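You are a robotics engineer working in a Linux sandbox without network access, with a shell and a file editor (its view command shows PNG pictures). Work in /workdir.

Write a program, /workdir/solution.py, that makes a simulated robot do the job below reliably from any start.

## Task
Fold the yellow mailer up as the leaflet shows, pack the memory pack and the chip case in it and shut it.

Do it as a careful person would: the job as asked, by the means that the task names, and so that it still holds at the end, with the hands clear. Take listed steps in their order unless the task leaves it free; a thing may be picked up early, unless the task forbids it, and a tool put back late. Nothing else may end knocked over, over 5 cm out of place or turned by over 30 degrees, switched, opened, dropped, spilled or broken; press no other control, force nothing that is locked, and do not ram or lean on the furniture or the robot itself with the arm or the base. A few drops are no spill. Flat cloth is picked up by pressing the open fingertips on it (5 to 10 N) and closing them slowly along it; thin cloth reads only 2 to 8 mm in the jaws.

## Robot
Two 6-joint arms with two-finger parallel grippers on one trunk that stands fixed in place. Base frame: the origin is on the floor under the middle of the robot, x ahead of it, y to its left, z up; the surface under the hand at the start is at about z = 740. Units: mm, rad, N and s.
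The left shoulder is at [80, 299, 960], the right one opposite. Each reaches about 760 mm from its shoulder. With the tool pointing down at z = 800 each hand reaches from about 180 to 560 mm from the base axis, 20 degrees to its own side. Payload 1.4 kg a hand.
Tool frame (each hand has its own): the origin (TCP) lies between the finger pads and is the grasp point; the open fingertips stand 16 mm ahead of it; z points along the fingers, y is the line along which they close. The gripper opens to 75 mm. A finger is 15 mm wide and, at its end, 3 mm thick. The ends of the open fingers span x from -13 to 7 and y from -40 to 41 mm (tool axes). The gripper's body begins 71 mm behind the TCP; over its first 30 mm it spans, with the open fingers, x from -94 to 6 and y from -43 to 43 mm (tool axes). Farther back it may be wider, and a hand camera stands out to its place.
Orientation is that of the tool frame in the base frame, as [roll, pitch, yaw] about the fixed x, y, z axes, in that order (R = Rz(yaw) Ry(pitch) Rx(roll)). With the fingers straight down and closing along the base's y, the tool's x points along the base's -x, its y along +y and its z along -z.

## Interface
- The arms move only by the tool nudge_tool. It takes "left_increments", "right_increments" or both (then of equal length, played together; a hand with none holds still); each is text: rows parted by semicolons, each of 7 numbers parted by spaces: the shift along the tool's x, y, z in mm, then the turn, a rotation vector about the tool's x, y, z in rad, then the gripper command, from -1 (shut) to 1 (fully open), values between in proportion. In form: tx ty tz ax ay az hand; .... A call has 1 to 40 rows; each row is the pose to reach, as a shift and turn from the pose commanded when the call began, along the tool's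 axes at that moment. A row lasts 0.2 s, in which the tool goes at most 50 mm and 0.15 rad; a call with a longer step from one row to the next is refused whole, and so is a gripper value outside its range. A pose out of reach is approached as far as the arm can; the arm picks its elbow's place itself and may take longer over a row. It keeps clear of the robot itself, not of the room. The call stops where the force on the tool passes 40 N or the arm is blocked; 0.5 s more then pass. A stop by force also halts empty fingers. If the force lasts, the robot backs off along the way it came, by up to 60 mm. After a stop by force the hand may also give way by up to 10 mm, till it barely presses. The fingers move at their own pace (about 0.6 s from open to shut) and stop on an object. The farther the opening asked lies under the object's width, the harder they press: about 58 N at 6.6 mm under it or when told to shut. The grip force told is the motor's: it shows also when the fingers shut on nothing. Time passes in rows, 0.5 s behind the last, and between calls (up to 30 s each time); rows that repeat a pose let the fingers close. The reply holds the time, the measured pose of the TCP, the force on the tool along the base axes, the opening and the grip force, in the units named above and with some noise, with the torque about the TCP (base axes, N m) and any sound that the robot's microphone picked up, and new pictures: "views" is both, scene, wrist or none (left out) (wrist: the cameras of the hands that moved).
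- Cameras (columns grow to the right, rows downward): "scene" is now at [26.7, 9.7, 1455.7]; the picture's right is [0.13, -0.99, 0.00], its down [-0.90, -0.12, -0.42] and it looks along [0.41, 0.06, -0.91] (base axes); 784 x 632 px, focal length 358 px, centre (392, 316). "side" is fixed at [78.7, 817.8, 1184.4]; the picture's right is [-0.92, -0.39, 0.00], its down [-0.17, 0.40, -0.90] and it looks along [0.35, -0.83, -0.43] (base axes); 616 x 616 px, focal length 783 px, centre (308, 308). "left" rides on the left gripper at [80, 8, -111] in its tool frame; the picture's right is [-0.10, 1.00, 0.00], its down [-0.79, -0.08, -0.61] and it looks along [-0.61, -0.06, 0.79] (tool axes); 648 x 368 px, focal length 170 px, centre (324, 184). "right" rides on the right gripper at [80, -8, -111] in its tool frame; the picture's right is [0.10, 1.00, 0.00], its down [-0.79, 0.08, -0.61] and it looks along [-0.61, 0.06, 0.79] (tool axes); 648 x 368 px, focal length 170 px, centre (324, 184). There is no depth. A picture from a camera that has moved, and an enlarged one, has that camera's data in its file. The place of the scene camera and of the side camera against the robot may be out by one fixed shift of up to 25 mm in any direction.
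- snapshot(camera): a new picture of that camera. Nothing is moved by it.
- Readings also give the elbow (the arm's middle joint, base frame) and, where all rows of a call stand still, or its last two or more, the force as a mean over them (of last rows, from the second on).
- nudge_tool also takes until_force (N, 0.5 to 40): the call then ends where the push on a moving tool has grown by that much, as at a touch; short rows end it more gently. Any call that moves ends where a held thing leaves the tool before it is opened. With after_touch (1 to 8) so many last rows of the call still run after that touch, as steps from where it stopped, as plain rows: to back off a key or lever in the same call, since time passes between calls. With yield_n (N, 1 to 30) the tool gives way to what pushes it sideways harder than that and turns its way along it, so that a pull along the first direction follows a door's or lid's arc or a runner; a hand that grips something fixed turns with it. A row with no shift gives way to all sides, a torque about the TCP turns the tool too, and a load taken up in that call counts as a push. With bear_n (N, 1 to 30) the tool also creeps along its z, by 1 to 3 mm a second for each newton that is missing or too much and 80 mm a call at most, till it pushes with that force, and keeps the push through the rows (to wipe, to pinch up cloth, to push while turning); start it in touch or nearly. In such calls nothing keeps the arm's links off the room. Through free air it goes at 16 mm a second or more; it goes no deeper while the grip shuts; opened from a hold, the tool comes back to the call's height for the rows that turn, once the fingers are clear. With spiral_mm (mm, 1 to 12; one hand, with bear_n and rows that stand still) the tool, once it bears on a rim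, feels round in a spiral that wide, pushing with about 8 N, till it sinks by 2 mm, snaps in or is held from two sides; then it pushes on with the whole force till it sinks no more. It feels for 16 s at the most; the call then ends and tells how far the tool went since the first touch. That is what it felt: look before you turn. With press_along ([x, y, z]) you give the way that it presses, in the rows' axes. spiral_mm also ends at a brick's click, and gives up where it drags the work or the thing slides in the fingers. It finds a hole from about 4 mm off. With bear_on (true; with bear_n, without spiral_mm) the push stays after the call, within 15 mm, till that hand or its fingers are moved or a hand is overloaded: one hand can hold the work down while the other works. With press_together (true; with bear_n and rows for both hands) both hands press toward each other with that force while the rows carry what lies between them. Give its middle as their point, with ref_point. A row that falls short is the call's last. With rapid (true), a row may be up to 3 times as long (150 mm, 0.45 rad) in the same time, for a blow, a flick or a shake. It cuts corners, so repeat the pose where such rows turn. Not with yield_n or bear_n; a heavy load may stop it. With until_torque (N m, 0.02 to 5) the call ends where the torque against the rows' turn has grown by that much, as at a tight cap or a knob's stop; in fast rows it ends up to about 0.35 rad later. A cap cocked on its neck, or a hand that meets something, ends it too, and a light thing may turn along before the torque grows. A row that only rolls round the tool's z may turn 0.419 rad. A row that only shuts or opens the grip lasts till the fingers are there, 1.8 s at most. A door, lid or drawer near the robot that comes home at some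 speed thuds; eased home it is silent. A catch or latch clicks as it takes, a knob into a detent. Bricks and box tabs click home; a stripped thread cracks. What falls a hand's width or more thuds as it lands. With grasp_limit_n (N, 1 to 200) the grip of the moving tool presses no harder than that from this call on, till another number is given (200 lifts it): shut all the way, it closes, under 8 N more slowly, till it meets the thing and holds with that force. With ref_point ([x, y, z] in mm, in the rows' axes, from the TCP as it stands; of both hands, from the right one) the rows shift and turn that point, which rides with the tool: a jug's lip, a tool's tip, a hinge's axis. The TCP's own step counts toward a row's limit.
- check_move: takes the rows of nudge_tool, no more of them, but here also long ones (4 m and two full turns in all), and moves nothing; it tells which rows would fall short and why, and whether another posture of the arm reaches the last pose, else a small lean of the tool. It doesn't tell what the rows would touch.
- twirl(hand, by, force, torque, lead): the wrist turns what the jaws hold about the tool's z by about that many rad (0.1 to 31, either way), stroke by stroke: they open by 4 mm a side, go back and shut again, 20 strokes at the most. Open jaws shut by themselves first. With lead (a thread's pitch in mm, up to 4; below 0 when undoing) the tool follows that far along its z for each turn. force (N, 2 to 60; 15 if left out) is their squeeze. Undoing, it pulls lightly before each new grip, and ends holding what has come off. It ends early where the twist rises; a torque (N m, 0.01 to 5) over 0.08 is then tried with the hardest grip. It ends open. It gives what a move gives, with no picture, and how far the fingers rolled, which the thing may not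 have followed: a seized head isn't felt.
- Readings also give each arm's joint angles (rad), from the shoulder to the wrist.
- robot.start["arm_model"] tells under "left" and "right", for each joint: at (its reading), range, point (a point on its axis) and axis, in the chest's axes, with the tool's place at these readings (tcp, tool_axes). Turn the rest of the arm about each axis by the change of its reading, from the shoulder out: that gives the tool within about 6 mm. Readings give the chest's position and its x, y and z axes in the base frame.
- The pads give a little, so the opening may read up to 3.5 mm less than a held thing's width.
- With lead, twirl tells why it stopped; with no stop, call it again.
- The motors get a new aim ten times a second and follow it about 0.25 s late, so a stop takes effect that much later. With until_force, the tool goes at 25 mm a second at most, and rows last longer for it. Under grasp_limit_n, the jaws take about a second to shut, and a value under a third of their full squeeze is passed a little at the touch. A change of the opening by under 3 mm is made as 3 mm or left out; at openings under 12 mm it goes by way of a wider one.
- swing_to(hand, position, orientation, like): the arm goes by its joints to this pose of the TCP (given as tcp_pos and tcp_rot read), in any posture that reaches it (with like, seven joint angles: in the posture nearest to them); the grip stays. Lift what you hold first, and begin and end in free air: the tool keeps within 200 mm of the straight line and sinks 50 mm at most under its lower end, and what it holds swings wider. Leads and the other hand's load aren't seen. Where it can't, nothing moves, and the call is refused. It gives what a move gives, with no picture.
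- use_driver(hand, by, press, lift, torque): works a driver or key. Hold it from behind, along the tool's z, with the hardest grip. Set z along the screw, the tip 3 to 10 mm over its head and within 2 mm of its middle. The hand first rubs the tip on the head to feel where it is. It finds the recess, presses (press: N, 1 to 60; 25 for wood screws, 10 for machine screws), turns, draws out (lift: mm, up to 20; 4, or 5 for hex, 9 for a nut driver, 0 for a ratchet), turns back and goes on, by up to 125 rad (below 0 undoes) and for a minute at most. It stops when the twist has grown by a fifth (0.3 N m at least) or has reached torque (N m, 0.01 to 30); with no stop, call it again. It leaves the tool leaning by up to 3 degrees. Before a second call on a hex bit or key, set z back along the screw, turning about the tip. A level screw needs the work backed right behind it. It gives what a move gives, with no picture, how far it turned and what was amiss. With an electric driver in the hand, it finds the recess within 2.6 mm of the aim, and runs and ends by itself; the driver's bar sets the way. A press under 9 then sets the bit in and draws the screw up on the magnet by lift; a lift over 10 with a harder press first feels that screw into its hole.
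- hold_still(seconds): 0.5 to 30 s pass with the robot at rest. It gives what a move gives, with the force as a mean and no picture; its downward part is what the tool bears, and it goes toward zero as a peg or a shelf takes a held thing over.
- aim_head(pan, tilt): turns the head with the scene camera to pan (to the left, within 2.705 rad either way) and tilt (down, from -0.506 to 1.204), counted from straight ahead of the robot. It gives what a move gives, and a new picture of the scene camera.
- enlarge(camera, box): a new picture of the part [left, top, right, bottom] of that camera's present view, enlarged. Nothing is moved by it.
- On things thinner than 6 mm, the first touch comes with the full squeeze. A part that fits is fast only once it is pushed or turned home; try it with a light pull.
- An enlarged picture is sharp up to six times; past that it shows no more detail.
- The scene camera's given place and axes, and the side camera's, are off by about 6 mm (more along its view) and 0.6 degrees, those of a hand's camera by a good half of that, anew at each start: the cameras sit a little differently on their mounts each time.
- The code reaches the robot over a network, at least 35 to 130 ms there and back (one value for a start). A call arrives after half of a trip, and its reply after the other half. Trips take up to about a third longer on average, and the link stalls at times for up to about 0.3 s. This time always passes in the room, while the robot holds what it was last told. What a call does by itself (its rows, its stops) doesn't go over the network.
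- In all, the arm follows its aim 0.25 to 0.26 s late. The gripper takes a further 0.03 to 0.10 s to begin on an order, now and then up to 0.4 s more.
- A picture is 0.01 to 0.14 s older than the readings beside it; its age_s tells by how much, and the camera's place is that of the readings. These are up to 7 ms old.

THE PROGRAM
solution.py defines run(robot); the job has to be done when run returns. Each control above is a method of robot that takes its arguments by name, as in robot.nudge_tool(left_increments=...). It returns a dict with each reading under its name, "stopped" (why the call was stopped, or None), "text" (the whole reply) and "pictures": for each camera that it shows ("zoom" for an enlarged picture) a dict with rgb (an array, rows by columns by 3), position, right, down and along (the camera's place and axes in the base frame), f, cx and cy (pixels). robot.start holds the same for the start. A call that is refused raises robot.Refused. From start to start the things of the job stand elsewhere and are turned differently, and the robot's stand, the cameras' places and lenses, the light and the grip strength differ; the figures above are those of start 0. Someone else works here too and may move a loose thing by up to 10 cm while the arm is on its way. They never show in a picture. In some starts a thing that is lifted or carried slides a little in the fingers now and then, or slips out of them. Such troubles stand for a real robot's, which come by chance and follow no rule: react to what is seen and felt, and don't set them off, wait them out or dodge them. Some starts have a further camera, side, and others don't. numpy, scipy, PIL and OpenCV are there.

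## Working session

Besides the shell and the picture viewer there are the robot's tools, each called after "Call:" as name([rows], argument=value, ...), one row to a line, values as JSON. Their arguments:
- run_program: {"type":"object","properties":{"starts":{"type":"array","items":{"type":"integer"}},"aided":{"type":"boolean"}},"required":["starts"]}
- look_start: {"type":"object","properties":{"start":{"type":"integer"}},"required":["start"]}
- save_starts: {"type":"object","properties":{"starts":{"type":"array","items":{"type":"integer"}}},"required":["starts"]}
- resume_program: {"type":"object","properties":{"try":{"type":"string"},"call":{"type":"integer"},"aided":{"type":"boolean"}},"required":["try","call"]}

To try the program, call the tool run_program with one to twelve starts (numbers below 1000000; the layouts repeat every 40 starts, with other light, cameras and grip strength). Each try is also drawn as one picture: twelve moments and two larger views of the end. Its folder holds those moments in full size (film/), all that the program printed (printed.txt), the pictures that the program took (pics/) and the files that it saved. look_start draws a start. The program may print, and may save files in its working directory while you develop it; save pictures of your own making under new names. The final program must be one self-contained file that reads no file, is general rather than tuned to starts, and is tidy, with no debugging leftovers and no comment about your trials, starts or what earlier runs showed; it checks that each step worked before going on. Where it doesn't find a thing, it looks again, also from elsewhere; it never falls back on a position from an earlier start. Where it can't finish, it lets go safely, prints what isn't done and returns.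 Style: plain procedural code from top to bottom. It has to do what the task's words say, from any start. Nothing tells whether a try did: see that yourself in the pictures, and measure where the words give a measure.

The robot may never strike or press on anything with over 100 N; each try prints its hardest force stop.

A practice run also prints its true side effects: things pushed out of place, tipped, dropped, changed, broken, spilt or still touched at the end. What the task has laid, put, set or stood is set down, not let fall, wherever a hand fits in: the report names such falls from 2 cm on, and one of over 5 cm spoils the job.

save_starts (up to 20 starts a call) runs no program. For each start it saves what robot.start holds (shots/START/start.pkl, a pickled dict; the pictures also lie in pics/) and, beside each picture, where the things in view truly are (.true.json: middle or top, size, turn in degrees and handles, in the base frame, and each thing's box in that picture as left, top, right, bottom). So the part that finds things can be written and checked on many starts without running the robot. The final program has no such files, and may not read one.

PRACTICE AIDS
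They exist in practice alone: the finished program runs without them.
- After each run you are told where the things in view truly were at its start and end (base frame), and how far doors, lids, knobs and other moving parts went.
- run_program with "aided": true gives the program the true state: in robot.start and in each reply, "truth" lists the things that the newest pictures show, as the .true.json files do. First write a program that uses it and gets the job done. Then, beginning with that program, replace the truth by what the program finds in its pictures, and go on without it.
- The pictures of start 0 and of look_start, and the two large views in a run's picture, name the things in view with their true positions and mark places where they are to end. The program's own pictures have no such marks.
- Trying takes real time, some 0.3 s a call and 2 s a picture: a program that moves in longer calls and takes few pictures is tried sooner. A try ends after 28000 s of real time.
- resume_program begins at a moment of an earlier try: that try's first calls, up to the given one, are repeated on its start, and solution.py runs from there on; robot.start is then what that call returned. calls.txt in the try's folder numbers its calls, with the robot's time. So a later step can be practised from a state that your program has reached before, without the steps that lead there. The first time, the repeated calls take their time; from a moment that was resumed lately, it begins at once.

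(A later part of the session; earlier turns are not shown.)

```bash
cd /workdir; python3 t/lg.py 101 | grep -v -E "^ hold|^ packed| click" | cut -c1-150 | awk '/^==/{print;next} /^L/&&!/ERR/{last=$0;next} {if(last!="")print last;last="";print}'
```

```text
== 101_start9
blank [380.5 100.4] -20 t2w [10.5 -22.4]
L489 fold tuck flap: [380 5] -89 ba=93 
Not done: could not fold the tuck flap, nor what comes after it: it did not work in 3 tries.
== 101_start16
blank [458.2 81.4] -113 t2w [-9.2 6.1]
L76 slide to middle: [377 5] -49 
L85 slide to middle: [383 0] -48 fr=8 lw=8 lo=8 ERR fr:0
L116 slide to middle: [383 0] -48 ERR fr:0
L130 slide to middle: [383 1] -48 lo=6 ERR fr:0
L230 set back wall upright: [387 -2 ] -87 fr=83 ba=88 
L237 lift side flaps: [387 -1] -87 lo=5 lt=8 ri=24 ERR ri:1
L273 roll left side wall: [388 0 ] -87 fr=87 lw=3 lo=90 li=80 tu=0 rw=0 lt=93 ERR ri:1
L283 press side wall home: [388 0] -87 rw=2 ERR ri:1
L482 shut shut lid: [390 -3 ] -88 fr=85 ba=92 tu=85 
The mailer is folded, packed and shut.
== 101_start18
blank [351.6 67.7] -61 t2w [-24.9 -1.6]
L455 fold tuck flap: [383 0] -90 tu=34 
L476 shut shut lid: [379 -12] -92 fr=89 ba=93 tu=60 ERR tu:76
Not done: could not shut the lid, nor what comes after it: it did not work in 1 tries.
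== 101_start19
blank [485.3 -11.4] -136 t2w [24.3 -5.2]
L43 slide to middle: [364 12] -88 
L53 slide to middle: [373 11] -56 fr=8 ba=2 tu=-3 lw=18 lt=23 ERR fr:0 lw:0 lt:-0
L63 slide to middle: [383 1] -46 lw=12 lt=13 ERR fr:0 lw:0
L94 slide to middle: [383 1] -46 ba=0 ERR fr:0 lw:0
L108 slide to middle: [383 1] -46 ERR fr:0 lw:0
L128 lift back wall: [377 1 ] -89 fr=48 ba=38 lt=0 ERR lw:0
L469 fold tuck flap: [383 6 ] -90 
Not done: could not fold the tuck flap, nor what comes after it: it did not work in 3 tries.
== 101_start21
blank [380.1 103.8] -52 t2w [6.2 2.1]
L496 shut shut lid: [383 2] -90 ba=92 tu=86 
The mailer is folded, packed and shut.
== 101_start26
blank [340.2 125.2] -110 t2w [12.2 -23.2]
L48 put chip case aside: [328 152 ] -109 
 call 53 ['get_ready', 'drag'] ['stops so far: 1, the hardest at 40 N', 'stopped in row 4 (left hand): the force on the tool passed its limit at 40 N 
While trying to slide the mailer to the middle: the arms were stopped (stopped in row 4 (left hand): the force on the tool passed its limit at 40 N (t
 call 54 ['withdraw'] ['stops so far: 1, the hardest at 40 N']
 call 55 ['withdraw'] ['stops so far: 1, the hardest at 40 N']
 call 56 ['withdraw'] ['stops so far: 1, the hardest at 40 N']
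 call 57 ['rest', 'swing'] ['stops so far: 1, the hardest at 40 N']
 call 58 ['withdraw'] ['stops so far: 1, the hardest at 40 N']
 call 59 ['rest', 'swing'] ['stops so far: 1, the hardest at 40 N']
L60 slide to middle: [330 144 ] -106 
 call 61 ['drag', 'swing'] ['stops so far: 1, the hardest at 40 N']
 call 62 ['get_ready', 'drag'] ['stops so far: 1, the hardest at 40 N']
 call 63 ['get_ready', 'drag'] ['stops so far: 1, the hardest at 40 N']
 call 64 ['get_ready', 'drag'] ['stops so far: 1, the hardest at 40 N']
 call 65 ['drag', 'follow'] ['stops so far: 1, the hardest at 40 N']
 call 66 ['drag', 'follow'] ['stops so far: 1, the hardest at 40 N']
 call 67 ['get_ready', 'drag'] ['stops so far: 1, the hardest at 40 N']
 call 68 ['rest', 'swing'] ['stops so far: 1, the hardest at 40 N']
L70 slide to middle: [355 70 ] -74 
 call 71 ['drag', 'swing'] ['stops so far: 1, the hardest at 40 N']
 call 72 ['get_ready', 'drag'] ['stops so far: 1, the hardest at 40 N']
 call 73 ['get_ready', 'drag'] ['stops so far: 1, the hardest at 40 N']
 call 74 ['get_ready', 'drag'] ['stops so far: 1, the hardest at 40 N']
 call 75 ['drag', 'follow'] ['stops so far: 1, the hardest at 40 N']
 call 76 ['drag', 'follow'] ['stops so far: 1, the hardest at 40 N']
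 call 77 ['get_ready', 'drag'] ['stops so far: 1, the hardest at 40 N']
 call 78 ['rest', 'swing'] ['stops so far: 1, the hardest at 40 N']
L80 slide to middle: [373 16 ] -53 
 call 81 ['drag', 'swing'] ['stops so far: 1, the hardest at 40 N']
 call 82 ['get_ready', 'drag'] ['stops so far: 1, the hardest at 40 N']
 call 83 ['get_ready', 'drag'] ['stops so far: 1, the hardest at 40 N']
 call 84 ['get_ready', 'drag'] ['stops so far: 1, the hardest at 40 N']
 call 85 ['drag', 'follow'] ['stops so far: 1, the hardest at 40 N']
 call 86 ['drag', 'follow'] ['stops so far: 1, the hardest at 40 N']
 call 87 ['get_ready', 'drag'] ['stops so far: 1, the hardest at 40 N']
 call 88 ['rest', 'swing'] ['stops so far: 1, the hardest at 40 N']
L89 slide to middle: [382 2] -48 
 call 90 ['sight_from', 'swing'] ['stops so far: 1, the hardest at 40 N']
 call 91 ['get_ready', 'sight_from'] ['stops so far: 1, the hardest at 40 N']
 call 94 ['sight_from', 'swing'] ['stops so far: 1, the hardest at 40 N']
 call 95 ['get_ready', 'sight_from'] ['stops so far: 1, the hardest at 40 N']
 call 98 ['sight_from', 'swing'] ['stops so far: 1, the hardest at 40 N']
 call 99 ['get_ready', 'sight_from'] ['stops so far: 1, the hardest at 40 N']
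 call 102 ['sight_from', 'swing'] ['stops so far: 1, the hardest at 40 N']
 call 103 ['sight_from', 'swing'] ['stops so far: 1, the hardest at 40 N']
 call 104 ['get_ready', 'sight_from'] ['stops so far: 1, the hardest at 40 N']
 call 107 ['sight_from', 'swing'] ['stops so far: 1, the hardest at 40 N']
 call 108 ['get_ready', 'sight_from'] ['stops so far: 1, the hardest at 40 N']
 call 111 ['sight_from', 'swing'] ['stops so far: 1, the hardest at 40 N']
 call 112 ['get_ready', 'sight_from'] ['stops so far: 1, the hardest at 40 N']
 call 115 ['sight_from', 'swing'] ['stops so far: 1, the hardest at 40 N']
 call 116 ['get_ready', 'sight_from'] ['stops so far: 1, the hardest at 40 N']
 call 119 ['rest', 'swing'] ['stops so far: 1, the hardest at 40 N']
L120 slide to middle: [382 2] -48 
 call 121 ['touch_blank', 'swing'] ['stops so far: 1, the hardest at 40 N']
 call 122 ['get_ready', 'touch_blank'] ['stops so far: 1, the hardest at 40 N']
 call 123 ['get_ready', 'touch_blank'] ['stops so far: 1, the hardest at 40 N']
 call 124 ['get_ready', 'touch_blank'] ['stops so far: 1, the hardest at 40 N']
 call 125 ['touch_blank', 'swing'] ['stops so far: 1, the hardest at 40 N']
 call 126 ['get_ready', 'touch_blank'] ['stops so far: 1, the hardest at 40 N']
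 call 127 ['get_ready', 'touch_blank'] ['stops so far: 1, the hardest at 40 N']
 call 128 ['get_ready', 'touch_blank'] ['stops so far: 1, the hardest at 40 N']
 call 129 ['touch_blank', 'swing'] ['stops so far: 1, the hardest at 40 N']
 call 130 ['get_ready', 'touch_blank'] ['stops so far: 1, the hardest at 40 N']
 call 131 ['get_ready', 'touch_blank'] ['stops so far: 1, the hardest at 40 N']
 call 132 ['get_ready', 'touch_blank'] ['stops so far: 1, the hardest at 40 N']
 call 133 ['rest', 'swing'] ['stops so far: 1, the hardest at 40 N']
L134 slide to middle: [382 2] -48 
 call 135 ['lift_floor', 'swing'] ['stops so far: 1, the hardest at 40 N']
 call 136 ['start_walls', 'lift_floor'] ['stops so far: 1, the hardest at 40 N']
 call 137 ['start_walls', 'lift_floor'] ['stops so far: 1, the hardest at 40 N']
 call 138 ['start_walls', 'lift_floor'] ['stops so far: 1, the hardest at 40 N']
 call 139 ['start_walls', 'lift_floor'] ['stops so far: 1, the hardest at 40 N']
 call 140 ['start_walls', 'lift_floor'] ['stops so far: 1, the hardest at 40 N']
 call 141 ['start_walls'] ['stops so far: 1, the hardest at 40 N']
 call 142 ['start_walls', 'grip'] ['stops so far: 1, the hardest at 40 N']
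 call 143 ['start_walls'] ['stops so far: 1, the hardest at 40 N']
 call 144 ['fold_tray', 'start_walls'] ['stops so far: 1, the hardest at 40 N']
 call 145 ['start_walls'] ['stops so far: 1, the hardest at 40 N']
 call 146 ['start_walls'] ['stops so far: 1, the hardest at 40 N']
 call 147 ['start_walls'] ['stops so far: 1, the hardest at 40 N']
 call 148 ['rest', 'swing'] ['stops so far: 1, the hardest at 40 N']
 call 149 ['start_walls'] ['stops so far: 1, the hardest at 40 N']
 call 150 ['start_walls', 'grip'] ['stops so far: 1, the hardest at 40 N']
 call 151 ['start_walls'] ['stops so far: 1, the hardest at 40 N']
 call 152 ['start_walls', 'leave'] ['stops so far: 1, the hardest at 40 N']
 call 153 ['rest', 'swing'] ['stops so far: 1, the hardest at 40 N']
L154 lift back wall: [368 2] -89 fr=49 ba=38 
While trying to raise the front and the back wall: the left hand cannot reach [267. 192. 836.].
 call 155 ['withdraw'] ['stops so far: 1, the hardest at 40 N']
 call 156 ['withdraw'] ['stops so far: 1, the hardest at 40 N']
 call 157 ['rest', 'swing'] ['stops so far: 1, the hardest at 40 N']
 call 158 ['rest', 'swing'] ['stops so far: 1, the hardest at 40 N']
L159 raise back wall: [369 2] -89 
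While trying to raise the front and the back wall: the left hand cannot reach [267. 192. 836.].
 call 160 ['withdraw'] ['stops so far: 1, the hardest at 40 N']
 call 161 ['withdraw'] ['stops so far: 1, the hardest at 40 N']
 call 162 ['rest', 'swing'] ['stops so far: 1, the hardest at 40 N']
 call 163 ['rest', 'swing'] ['stops so far: 1, the hardest at 40 N']
L164 raise back wall: [369 2] -89 lbe=-2 
While trying to raise the front and the back wall: the left hand cannot reach [267. 192. 836.].
 call 165 ['withdraw'] ['stops so far: 1, the hardest at 40 N']
 call 166 ['withdraw'] ['stops so far: 1, the hardest at 40 N']
 call 167 ['rest', 'swing'] ['stops so far: 1, the hardest at 40 N']
 call 168 ['rest', 'swing'] ['stops so far: 1, the hardest at 40 N']
L169 raise back wall: [369 2] -89 
Not done: could not raise the front and the back wall, nor what comes after it: it did not work in 3 tries.
 call 170 ['withdraw'] ['stops so far: 1, the hardest at 40 N']
 call 171 ['withdraw'] ['stops so far: 1, the hardest at 40 N']
 call 172 ['rest', 'swing'] ['stops so far: 1, the hardest at 40 N']
 call 173 ['rest', 'swing'] ['stops so far: 1, the hardest at 40 N']
== 101_start29
blank [361.1 165.6] -106 t2w [5.5 8.8]
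L486 fold tuck flap: [380 3] -90 tu=17 
Not done: could not fold the tuck flap, nor what comes after it: it did not work in 3 tries.
== 101_start35
blank [328.9 107. ] 1 t2w [9.2 -11.4]
L75 put chip case aside: [339 88] 4 
 call 80 ['get_ready', 'drag'] ['stops so far: 1, the hardest at 40 N', 'stopped in row 12 (right hand): the force on the tool passed its limit at 40 
While trying to slide the mailer to the middle: the arms were stopped (stopped in row 12 (right hand): the force on the tool passed its limit at 40 N 
 call 81 ['withdraw'] ['stops so far: 1, the hardest at 40 N']
 call 82 ['withdraw'] ['stops so far: 1, the hardest at 40 N']
 call 83 ['withdraw'] ['stops so far: 1, the hardest at 40 N']
 call 84 ['rest', 'swing'] ['stops so far: 1, the hardest at 40 N']
 call 85 ['withdraw'] ['stops so far: 1, the hardest at 40 N']
 call 86 ['rest', 'swing'] ['stops so far: 1, the hardest at 40 N']
L88 slide to middle: [354 63] -7 
 call 89 ['drag', 'swing'] ['stops so far: 1, the hardest at 40 N']
 call 90 ['get_ready', 'drag'] ['stops so far: 1, the hardest at 40 N']
 call 91 ['get_ready', 'drag'] ['stops so far: 1, the hardest at 40 N']
 call 92 ['get_ready', 'drag'] ['stops so far: 1, the hardest at 40 N']
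 call 93 ['drag', 'follow'] ['stops so far: 1, the hardest at 40 N']
 call 94 ['drag', 'follow'] ['stops so far: 1, the hardest at 40 N']
 call 95 ['get_ready', 'drag'] ['stops so far: 1, the hardest at 40 N']
 call 96 ['rest', 'swing'] ['stops so far: 1, the hardest at 40 N']
L98 slide to middle: [384 -1] -40 fr=3 
 call 99 ['drag', 'swing'] ['stops so far: 1, the hardest at 40 N']
 call 100 ['get_ready', 'drag'] ['stops so far: 1, the hardest at 40 N']
 call 101 ['get_ready', 'drag'] ['stops so far: 1, the hardest at 40 N']
 call 102 ['get_ready', 'drag'] ['stops so far: 1, the hardest at 40 N']
 call 103 ['drag', 'follow'] ['stops so far: 1, the hardest at 40 N']
 call 104 ['drag', 'follow'] ['stops so far: 1, the hardest at 40 N']
 call 105 ['get_ready', 'drag'] ['stops so far: 1, the hardest at 40 N']
 call 106 ['rest', 'swing'] ['stops so far: 1, the hardest at 40 N']
L107 slide to middle: [385 -4] -46 lt=2 
 call 108 ['sight_from', 'swing'] ['stops so far: 1, the hardest at 40 N']
 call 109 ['get_ready', 'sight_from'] ['stops so far: 1, the hardest at 40 N']
 call 112 ['sight_from', 'swing'] ['stops so far: 1, the hardest at 40 N']
 call 113 ['get_ready', 'sight_from'] ['stops so far: 1, the hardest at 40 N']
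 call 116 ['sight_from', 'swing'] ['stops so far: 1, the hardest at 40 N']
 call 117 ['get_ready', 'sight_from'] ['stops so far: 1, the hardest at 40 N']
 call 120 ['sight_from', 'swing'] ['stops so far: 1, the hardest at 40 N']
 call 121 ['sight_from', 'swing'] ['stops so far: 1, the hardest at 40 N']
 call 122 ['get_ready', 'sight_from'] ['stops so far: 1, the hardest at 40 N']
 call 125 ['sight_from', 'swing'] ['stops so far: 1, the hardest at 40 N']
 call 126 ['get_ready', 'sight_from'] ['stops so far: 1, the hardest at 40 N']
 call 129 ['sight_from', 'swing'] ['stops so far: 1, the hardest at 40 N']
 call 130 ['get_ready', 'sight_from'] ['stops so far: 1, the hardest at 40 N']
 call 133 ['sight_from', 'swing'] ['stops so far: 1, the hardest at 40 N']
 call 134 ['get_ready', 'sight_from'] ['stops so far: 1, the hardest at 40 N']
 call 137 ['rest', 'swing'] ['stops so far: 1, the hardest at 40 N']
L138 slide to middle: [385 -4] -46 
 call 139 ['touch_blank', 'swing'] ['stops so far: 1, the hardest at 40 N']
 call 140 ['get_ready', 'touch_blank'] ['stops so far: 1, the hardest at 40 N']
 call 141 ['get_ready', 'touch_blank'] ['stops so far: 1, the hardest at 40 N']
 call 142 ['get_ready', 'touch_blank'] ['stops so far: 1, the hardest at 40 N']
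 call 143 ['touch_blank', 'swing'] ['stops so far: 1, the hardest at 40 N']
 call 144 ['get_ready', 'touch_blank'] ['stops so far: 1, the hardest at 40 N']
 call 145 ['get_ready', 'touch_blank'] ['stops so far: 1, the hardest at 40 N']
 call 146 ['get_ready', 'touch_blank'] ['stops so far: 1, the hardest at 40 N']
 call 147 ['touch_blank', 'swing'] ['stops so far: 1, the hardest at 40 N']
 call 148 ['get_ready', 'touch_blank'] ['stops so far: 1, the hardest at 40 N']
 call 149 ['get_ready', 'touch_blank'] ['stops so far: 1, the hardest at 40 N']
 call 150 ['get_ready', 'touch_blank'] ['stops so far: 1, the hardest at 40 N']
 call 151 ['rest', 'swing'] ['stops so far: 1, the hardest at 40 N']
L152 slide to middle: [385 -4] -46 lt=4 
 call 153 ['lift_floor', 'swing'] ['stops so far: 1, the hardest at 40 N']
 call 154 ['start_walls', 'lift_floor'] ['stops so far: 1, the hardest at 40 N']
 call 155 ['start_walls', 'lift_floor'] ['stops so far: 1, the hardest at 40 N']
 call 156 ['start_walls', 'lift_floor'] ['stops so far: 1, the hardest at 40 N']
 call 157 ['start_walls', 'lift_floor'] ['stops so far: 1, the hardest at 40 N']
 call 158 ['start_walls', 'lift_floor'] ['stops so far: 1, the hardest at 40 N']
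 call 159 ['start_walls'] ['stops so far: 1, the hardest at 40 N']
 call 160 ['start_walls', 'grip'] ['stops so far: 1, the hardest at 40 N']
 call 161 ['start_walls'] ['stops so far: 1, the hardest at 40 N']
 call 162 ['fold_tray', 'start_walls'] ['stops so far: 1, the hardest at 40 N']
 call 163 ['start_walls'] ['stops so far: 1, the hardest at 40 N']
 call 164 ['start_walls'] ['stops so far: 1, the hardest at 40 N']
< truncated lines 227-343 >
...the hardest at 40 N']
 call 282 ['roll_wall', 'follow'] ['stops so far: 1, the hardest at 40 N']
 call 283 ['roll_wall', 'follow'] ['stops so far: 1, the hardest at 40 N']
 call 284 ['roll_wall', 'follow'] ['stops so far: 1, the hardest at 40 N']
 call 285 ['roll_wall', 'follow'] ['stops so far: 1, the hardest at 40 N']
 call 286 ['roll_wall'] ['stops so far: 1, the hardest at 40 N']
 call 288 ['roll_wall', 'grip'] ['stops so far: 1, the hardest at 40 N']
 call 289 ['roll_wall', 'grip'] ['stops so far: 1, the hardest at 40 N']
 call 291 ['roll_wall', 'grip'] ['stops so far: 1, the hardest at 40 N']
 call 292 ['roll_wall', 'leave'] ['stops so far: 1, the hardest at 40 N']
 call 293 ['rest', 'swing'] ['stops so far: 1, the hardest at 40 N']
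 call 294 ['roll_wall', 'leave'] ['stops so far: 1, the hardest at 40 N']
 call 295 ['rest', 'swing'] ['stops so far: 1, the hardest at 40 N']
L296 roll left side wall: [381 -0] -89 fr=87 lt=93 tu=2 li=86 ro=4 lo=90 
 call 297 ['approach', 'swing'] ['stops so far: 1, the hardest at 40 N']
 call 298 ['press_wall', 'approach'] ['stops so far: 1, the hardest at 40 N']
 call 299 ['press_wall', 'settle'] ['stops so far: 1, the hardest at 40 N']
 call 300 ['press_wall', 'settle'] ['stops so far: 1, the hardest at 40 N']
 call 301 ['press_wall', 'settle'] ['stops so far: 1, the hardest at 40 N']
 call 302 ['press_wall', 'settle'] ['stops so far: 1, the hardest at 40 N']
 call 303 ['press_wall'] ['stops so far: 1, the hardest at 40 N']
 call 304 ['press_wall', 'leave'] ['stops so far: 1, the hardest at 40 N']
 call 305 ['rest', 'swing'] ['stops so far: 1, the hardest at 40 N']
L306 press side wall home: [380 0] -89 lw=2 
 call 307 ['approach', 'swing'] ['stops so far: 1, the hardest at 40 N']
 call 308 ['pin', 'approach'] ['stops so far: 1, the hardest at 40 N']
 call 309 ['roll_wall', 'pin'] ['stops so far: 1, the hardest at 40 N']
 call 310 ['approach', 'swing'] ['stops so far: 1, the hardest at 40 N']
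 call 311 ['roll_wall', 'approach'] ['stops so far: 1, the hardest at 40 N']
 call 312 ['roll_wall'] ['stops so far: 1, the hardest at 40 N']
 call 313 ['roll_wall', 'follow'] ['stops so far: 1, the hardest at 40 N']
 call 314 ['roll_wall', 'follow'] ['stops so far: 1, the hardest at 40 N']
 call 315 ['roll_wall', 'follow'] ['stops so far: 1, the hardest at 40 N']
 call 316 ['roll_wall', 'follow'] ['stops so far: 1, the hardest at 40 N']
 call 317 ['roll_wall', 'follow'] ['stops so far: 1, the hardest at 40 N']
 call 318 ['roll_wall', 'follow'] ['stops so far: 1, the hardest at 40 N']
 call 319 ['roll_wall', 'follow'] ['stops so far: 1, the hardest at 40 N']
 call 320 ['roll_wall'] ['stops so far: 1, the hardest at 40 N']
 call 321 ['roll_wall', 'grip'] ['stops so far: 1, the hardest at 40 N']
 call 322 ['roll_wall', 'grip'] ['stops so far: 1, the hardest at 40 N']
 call 323 ['roll_wall'] ['stops so far: 1, the hardest at 40 N']
 call 324 ['roll_wall', 'grip'] ['stops so far: 1, the hardest at 40 N']
 call 325 ['roll_wall'] ['stops so far: 1, the hardest at 40 N']
 call 326 ['roll_wall', 'grip'] ['stops so far: 1, the hardest at 40 N']
 call 327 ['roll_wall', 'grip'] ['stops so far: 1, the hardest at 40 N']
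 call 328 ['roll_wall'] ['stops so far: 1, the hardest at 40 N']
 call 329 ['roll_wall', 'grip'] ['stops so far: 1, the hardest at 40 N']
 call 330 ['roll_wall'] ['stops so far: 1, the hardest at 40 N']
 call 331 ['roll_wall', 'grip'] ['stops so far: 1, the hardest at 40 N']
 call 332 ['roll_wall', 'grip'] ['stops so far: 1, the hardest at 40 N']
 call 334 ['roll_wall', 'grip'] ['stops so far: 1, the hardest at 40 N']
 call 335 ['roll_wall', 'leave'] ['stops so far: 1, the hardest at 40 N']
 call 336 ['rest', 'swing'] ['stops so far: 1, the hardest at 40 N']
 call 337 ['roll_wall', 'leave'] ['stops so far: 1, the hardest at 40 N']
 call 338 ['rest', 'swing'] ['stops so far: 1, the hardest at 40 N']
L339 roll right side wall: [382 0] -89 tu=0 ro=90 ri=87 rt=93 
 call 340 ['approach', 'swing'] ['stops so far: 1, the hardest at 40 N']
 call 341 ['press_wall', 'approach'] ['stops so far: 1, the hardest at 40 N']
 call 342 ['press_wall', 'settle'] ['stops so far: 1, the hardest at 40 N']
 call 343 ['press_wall', 'settle'] ['stops so far: 1, the hardest at 40 N']
 call 344 ['press_wall', 'settle'] ['stops so far: 1, the hardest at 40 N']
 call 345 ['press_wall', 'settle'] ['stops so far: 1, the hardest at 40 N']
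 call 346 ['press_wall'] ['stops so far: 1, the hardest at 40 N']
 call 347 ['press_wall', 'leave'] ['stops so far: 1, the hardest at 40 N']
 call 348 ['rest', 'swing'] ['stops so far: 1, the hardest at 40 N']
L349 press side wall home: [382 -0] -89 
 call 351 ['pick_up', 'swing'] ['stops so far: 1, the hardest at 40 N']
 call 352 ['pack', 'pick_up'] ['stops so far: 1, the hardest at 40 N']
 call 354 ['pack', 'pick_up'] ['stops so far: 1, the hardest at 40 N']
 call 355 ['pick_up', 'settle'] ['stops so far: 1, the hardest at 40 N']
 call 356 ['pick_up', 'settle'] ['stops so far: 1, the hardest at 40 N']
 call 357 ['pick_up', 'settle'] ['stops so far: 1, the hardest at 40 N']
 call 358 ['pick_up', 'settle'] ['stops so far: 1, the hardest at 40 N']
 call 359 ['pack', 'pick_up'] ['stops so far: 1, the hardest at 40 N']
 call 360 ['pick_up', 'grip'] ['stops so far: 1, the hardest at 40 N']
 call 361 ['pack', 'pick_up'] ['stops so far: 1, the hardest at 40 N']
 call 363 ['pack'] ['stops so far: 1, the hardest at 40 N']
 call 364 ['pack', 'swing'] ['stops so far: 1, the hardest at 40 N']
 call 365 ['pack'] ['stops so far: 1, the hardest at 40 N']
 call 367 ['pack', 'settle'] ['stops so far: 1, the hardest at 40 N']
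 call 368 ['pack'] ['stops so far: 1, the hardest at 40 N']
 call 369 ['set_down', 'settle'] ['stops so far: 1, the hardest at 40 N']
 call 370 ['set_down', 'settle'] ['stops so far: 1, the hardest at 40 N']
 call 371 ['set_down', 'settle'] ['stops so far: 1, the hardest at 40 N']
 call 372 ['set_down', 'settle'] ['stops so far: 1, the hardest at 40 N']
 call 373 ['pack', 'set_down'] ['stops so far: 1, the hardest at 40 N']
 call 374 ['pack', 'set_down'] ['stops so far: 1, the hardest at 40 N']
 call 375 ['set_down', 'grip'] ['stops so far: 1, the hardest at 40 N']
 call 376 ['pack', 'leave'] ['stops so far: 1, the hardest at 40 N']
 call 377 ['rest', 'swing'] ['stops so far: 1, the hardest at 40 N']
L378 pack memory pack: [377 0] -88 
 call 381 ['pick_up', 'swing'] ['stops so far: 1, the hardest at 40 N']
 call 382 ['pack', 'pick_up'] ['stops so far: 1, the hardest at 40 N']
 call 384 ['pack', 'pick_up'] ['stops so far: 1, the hardest at 40 N']
 call 385 ['pick_up', 'settle'] ['stops so far: 1, the hardest at 40 N']
 call 386 ['pack', 'pick_up'] ['stops so far: 1, the hardest at 40 N']
 call 387 ['pick_up', 'grip'] ['stops so far: 1, the hardest at 40 N']
 call 388 ['pack', 'pick_up'] ['stops so far: 1, the hardest at 40 N']
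 call 390 ['pack'] ['stops so far: 1, the hardest at 40 N']
 call 391 ['pack', 'swing'] ['stops so far: 1, the hardest at 40 N']
 call 392 ['pack'] ['stops so far: 1, the hardest at 40 N']
 call 394 ['pack', 'settle'] ['stops so far: 1, the hardest at 40 N']
 call 395 ['pack', 'settle'] ['stops so far: 1, the hardest at 40 N']
 call 396 ['pack', 'settle'] ['stops so far: 1, the hardest at 40 N']
 call 397 ['pack', 'settle'] ['stops so far: 1, the hardest at 40 N']
 call 398 ['pack'] ['stops so far: 1, the hardest at 40 N']
 call 399 ['set_down', 'settle'] ['stops so far: 1, the hardest at 40 N']
 call 400 ['set_down', 'settle'] ['stops so far: 1, the hardest at 40 N']
 call 401 ['set_down', 'settle'] ['stops so far: 1, the hardest at 40 N']
 call 402 ['set_down', 'settle'] ['stops so far: 1, the hardest at 40 N']
 call 403 ['pack', 'set_down'] ['stops so far: 1, the hardest at 40 N']
 call 404 ['pack', 'set_down'] ['stops so far: 1, the hardest at 40 N']
 call 405 ['set_down', 'grip'] ['stops so far: 1, the hardest at 40 N']
 call 406 ['pack', 'leave'] ['stops so far: 1, the hardest at 40 N']
 call 407 ['rest', 'swing'] ['stops so far: 1, the hardest at 40 N']
L408 pack chip case: [377 0] -88 
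 call 410 ['approach', 'swing'] ['stops so far: 1, the hardest at 40 N']
 call 411 ['hold_front', 'approach'] ['stops so far: 1, the hardest at 40 N']
 call 412 ['hold_front', 'settle'] ['stops so far: 1, the hardest at 40 N']
 call 413 ['hold_front', 'settle'] ['stops so far: 1, the hardest at 40 N']
 call 414 ['hold_front', 'settle'] ['stops so far: 1, the hardest at 40 N']
 call 415 ['hold_front', 'settle'] ['stops so far: 1, the hardest at 40 N']
 call 416 ['fold_wing', 'hold_front'] ['stops so far: 1, the hardest at 40 N']
 call 417 ['hold_front', 'grip'] ['stops so far: 1, the hardest at 40 N']
 call 418 ['hold_front', 'follow'] ['stops so far: 1, the hardest at 40 N']
 call 419 ['fold_wing'] ['stops so far: 1, the hardest at 40 N']
 call 420 ['approach', 'swing'] ['stops so far: 1, the hardest at 40 N']
 call 421 ['fold_wing', 'approach'] ['stops so far: 1, the hardest at 40 N']
 call 422 ['fold_wing'] ['stops so far: 1, the hardest at 40 N']
 call 423 ['fold_wing', 'grip'] ['stops so far: 1, the hardest at 40 N']
 call 424 ['fold_wing'] ['stops so far: 1, the hardest at 40 N']
 call 425 ['fill_and_shut', 'fold_wing'] ['stops so far: 1, the hardest at 40 N']
 call 426 ['fold_wing'] ['stops so far: 1, the hardest at 40 N']
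 call 427 ['fold_wing'] ['stops so far: 1, the hardest at 40 N']
 call 428 ['fill_and_shut', 'fold_wing'] ['stops so far: 1, the hardest at 40 N']
 call 429 ['fold_wing'] ['stops so far: 1, the hardest at 40 N']
 call 430 ['fold_wing', 'leave'] ['stops so far: 1, the hardest at 40 N']
 call 431 ['rest', 'swing'] ['stops so far: 1, the hardest at 40 N']
 call 432 ['fold_wing', 'let_go_front'] ['stops so far: 1, the hardest at 40 N']
 call 433 ['let_go_front', 'grip'] ['stops so far: 1, the hardest at 40 N']
 call 434 ['fold_wing', 'let_go_front'] ['stops so far: 1, the hardest at 40 N']
 call 435 ['let_go_front', 'leave'] ['stops so far: 1, the hardest at 40 N']
 call 436 ['rest', 'swing'] ['stops so far: 1, the hardest at 40 N']
L437 fold right wing: [379 -0] -90 rw=89 
 call 438 ['approach', 'swing'] ['stops so far: 1, the hardest at 40 N']
 call 439 ['hold_front', 'approach'] ['stops so far: 1, the hardest at 40 N']
 call 440 ['hold_front', 'settle'] ['stops so far: 1, the hardest at 40 N']
 call 441 ['hold_front', 'settle'] ['stops so far: 1, the hardest at 40 N']
 call 442 ['hold_front', 'settle'] ['stops so far: 1, the hardest at 40 N']
 call 443 ['hold_front', 'settle'] ['stops so far: 1, the hardest at 40 N']
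 call 444 ['fold_wing', 'hold_front'] ['stops so far: 1, the hardest at 40 N']
 call 445 ['hold_front', 'grip'] ['stops so far: 1, the hardest at 40 N']
 call 446 ['hold_front', 'follow'] ['stops so far: 1, the hardest at 40 N']
 call 447 ['fold_wing'] ['stops so far: 1, the hardest at 40 N']
 call 448 ['approach', 'swing'] ['stops so far: 1, the hardest at 40 N']
 call 449 ['fold_wing', 'approach'] ['stops so far: 1, the hardest at 40 N']
 call 450 ['fold_wing'] ['stops so far: 1, the hardest at 40 N']
 call 451 ['fold_wing', 'grip'] ['stops so far: 1, the hardest at 40 N']
 call 452 ['fold_wing'] ['stops so far: 1, the hardest at 40 N']
 call 453 ['fill_and_shut', 'fold_wing'] ['stops so far: 1, the hardest at 40 N']
 call 454 ['fold_wing'] ['stops so far: 1, the hardest at 40 N']
 call 455 ['fold_wing'] ['stops so far: 1, the hardest at 40 N']
 call 456 ['fill_and_shut', 'fold_wing'] ['stops so far: 1, the hardest at 40 N']
 call 457 ['fold_wing'] ['stops so far: 1, the hardest at 40 N']
 call 458 ['fold_wing', 'leave'] ['stops so far: 1, the hardest at 40 N']
 call 459 ['rest', 'swing'] ['stops so far: 1, the hardest at 40 N']
 call 460 ['fold_wing', 'let_go_front'] ['stops so far: 1, the hardest at 40 N']
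 call 461 ['let_go_front', 'grip'] ['stops so far: 1, the hardest at 40 N']
 call 462 ['fold_wing', 'let_go_front'] ['stops so far: 1, the hardest at 40 N']
 call 463 ['let_go_front', 'leave'] ['stops so far: 1, the hardest at 40 N']
 call 464 ['rest', 'swing'] ['stops so far: 1, the hardest at 40 N']
L465 fold left wing: [380 1 ] -89 lw=90 
 call 466 ['approach', 'swing'] ['stops so far: 1, the hardest at 40 N']
 call 467 ['fold_tuck', 'approach'] ['stops so far: 1, the hardest at 40 N']
 call 468 ['fold_tuck', 'settle'] ['stops so far: 1, the hardest at 40 N']
 call 469 ['fold_tuck', 'settle'] ['stops so far: 1, the hardest at 40 N']
 call 470 ['fold_tuck', 'grip'] ['stops so far: 1, the hardest at 40 N']
 call 471 ['fold_tuck'] ['stops so far: 1, the hardest at 40 N']
 call 472 ['fill_and_shut', 'fold_tuck'] ['stops so far: 1, the hardest at 40 N']
 call 473 ['fold_tuck'] ['stops so far: 1, the hardest at 40 N']
 call 474 ['fold_tuck', 'grip'] ['stops so far: 1, the hardest at 40 N']
 call 475 ['fold_tuck'] ['stops so far: 1, the hardest at 40 N']
 call 476 ['fold_tuck', 'leave'] ['stops so far: 1, the hardest at 40 N']
 call 477 ['rest', 'swing'] ['stops so far: 1, the hardest at 40 N']
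L478 fold tuck flap: [379 -2] -89 tu=33 
 call 479 ['approach', 'swing'] ['stops so far: 1, the hardest at 40 N']
 call 480 ['shut_lid', 'approach'] ['stops so far: 1, the hardest at 40 N']
 call 481 ['shut_lid', 'follow'] ['stops so far: 1, the hardest at 40 N']
 call 482 ['shut_lid', 'follow'] ['stops so far: 1, the hardest at 40 N']
 call 483 ['shut_lid', 'follow'] ['stops so far: 1, the hardest at 40 N']
 call 484 ['shut_lid', 'follow'] ['stops so far: 1, the hardest at 40 N']
 call 485 ['shut_lid', 'follow'] ['stops so far: 1, the hardest at 40 N']
 call 486 ['shut_lid', 'follow'] ['stops so far: 1, the hardest at 40 N']
 call 487 ['fill_and_shut', 'shut_lid'] ['stops so far: 1, the hardest at 40 N']
 call 488 ['shut_lid', 'follow'] ['stops so far: 1, the hardest at 40 N']
 call 489 ['shut_lid', 'follow'] ['stops so far: 1, the hardest at 40 N']
 call 490 ['shut_lid', 'follow'] ['stops so far: 1, the hardest at 40 N']
 call 491 ['shut_lid', 'follow'] ['stops so far: 1, the hardest at 40 N']
 call 492 ['shut_lid', 'follow'] ['stops so far: 1, the hardest at 40 N']
 call 493 ['shut_lid', 'follow'] ['stops so far: 1, the hardest at 40 N']
 call 494 ['shut_lid'] ['stops so far: 1, the hardest at 40 N']
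 call 495 ['shut_lid'] ['stops so far: 1, the hardest at 40 N']
 call 496 ['fill_and_shut', 'shut_lid'] ['stops so far: 1, the hardest at 40 N']
 call 497 ['shut_lid', 'leave'] ['stops so far: 1, the hardest at 40 N']
 call 498 ['rest', 'swing'] ['stops so far: 1, the hardest at 40 N']
L499 shut shut lid: [387 10] -88 tu=51 
Not done: could not shut the lid, nor what comes after it: it did not work in 1 tries.
 call 500 ['withdraw'] ['stops so far: 1, the hardest at 40 N']
 call 501 ['withdraw'] ['stops so far: 1, the hardest at 40 N']
 call 502 ['rest', 'swing'] ['stops so far: 1, the hardest at 40 N']
 call 503 ['rest', 'swing'] ['stops so far: 1, the hardest at 40 N']
```

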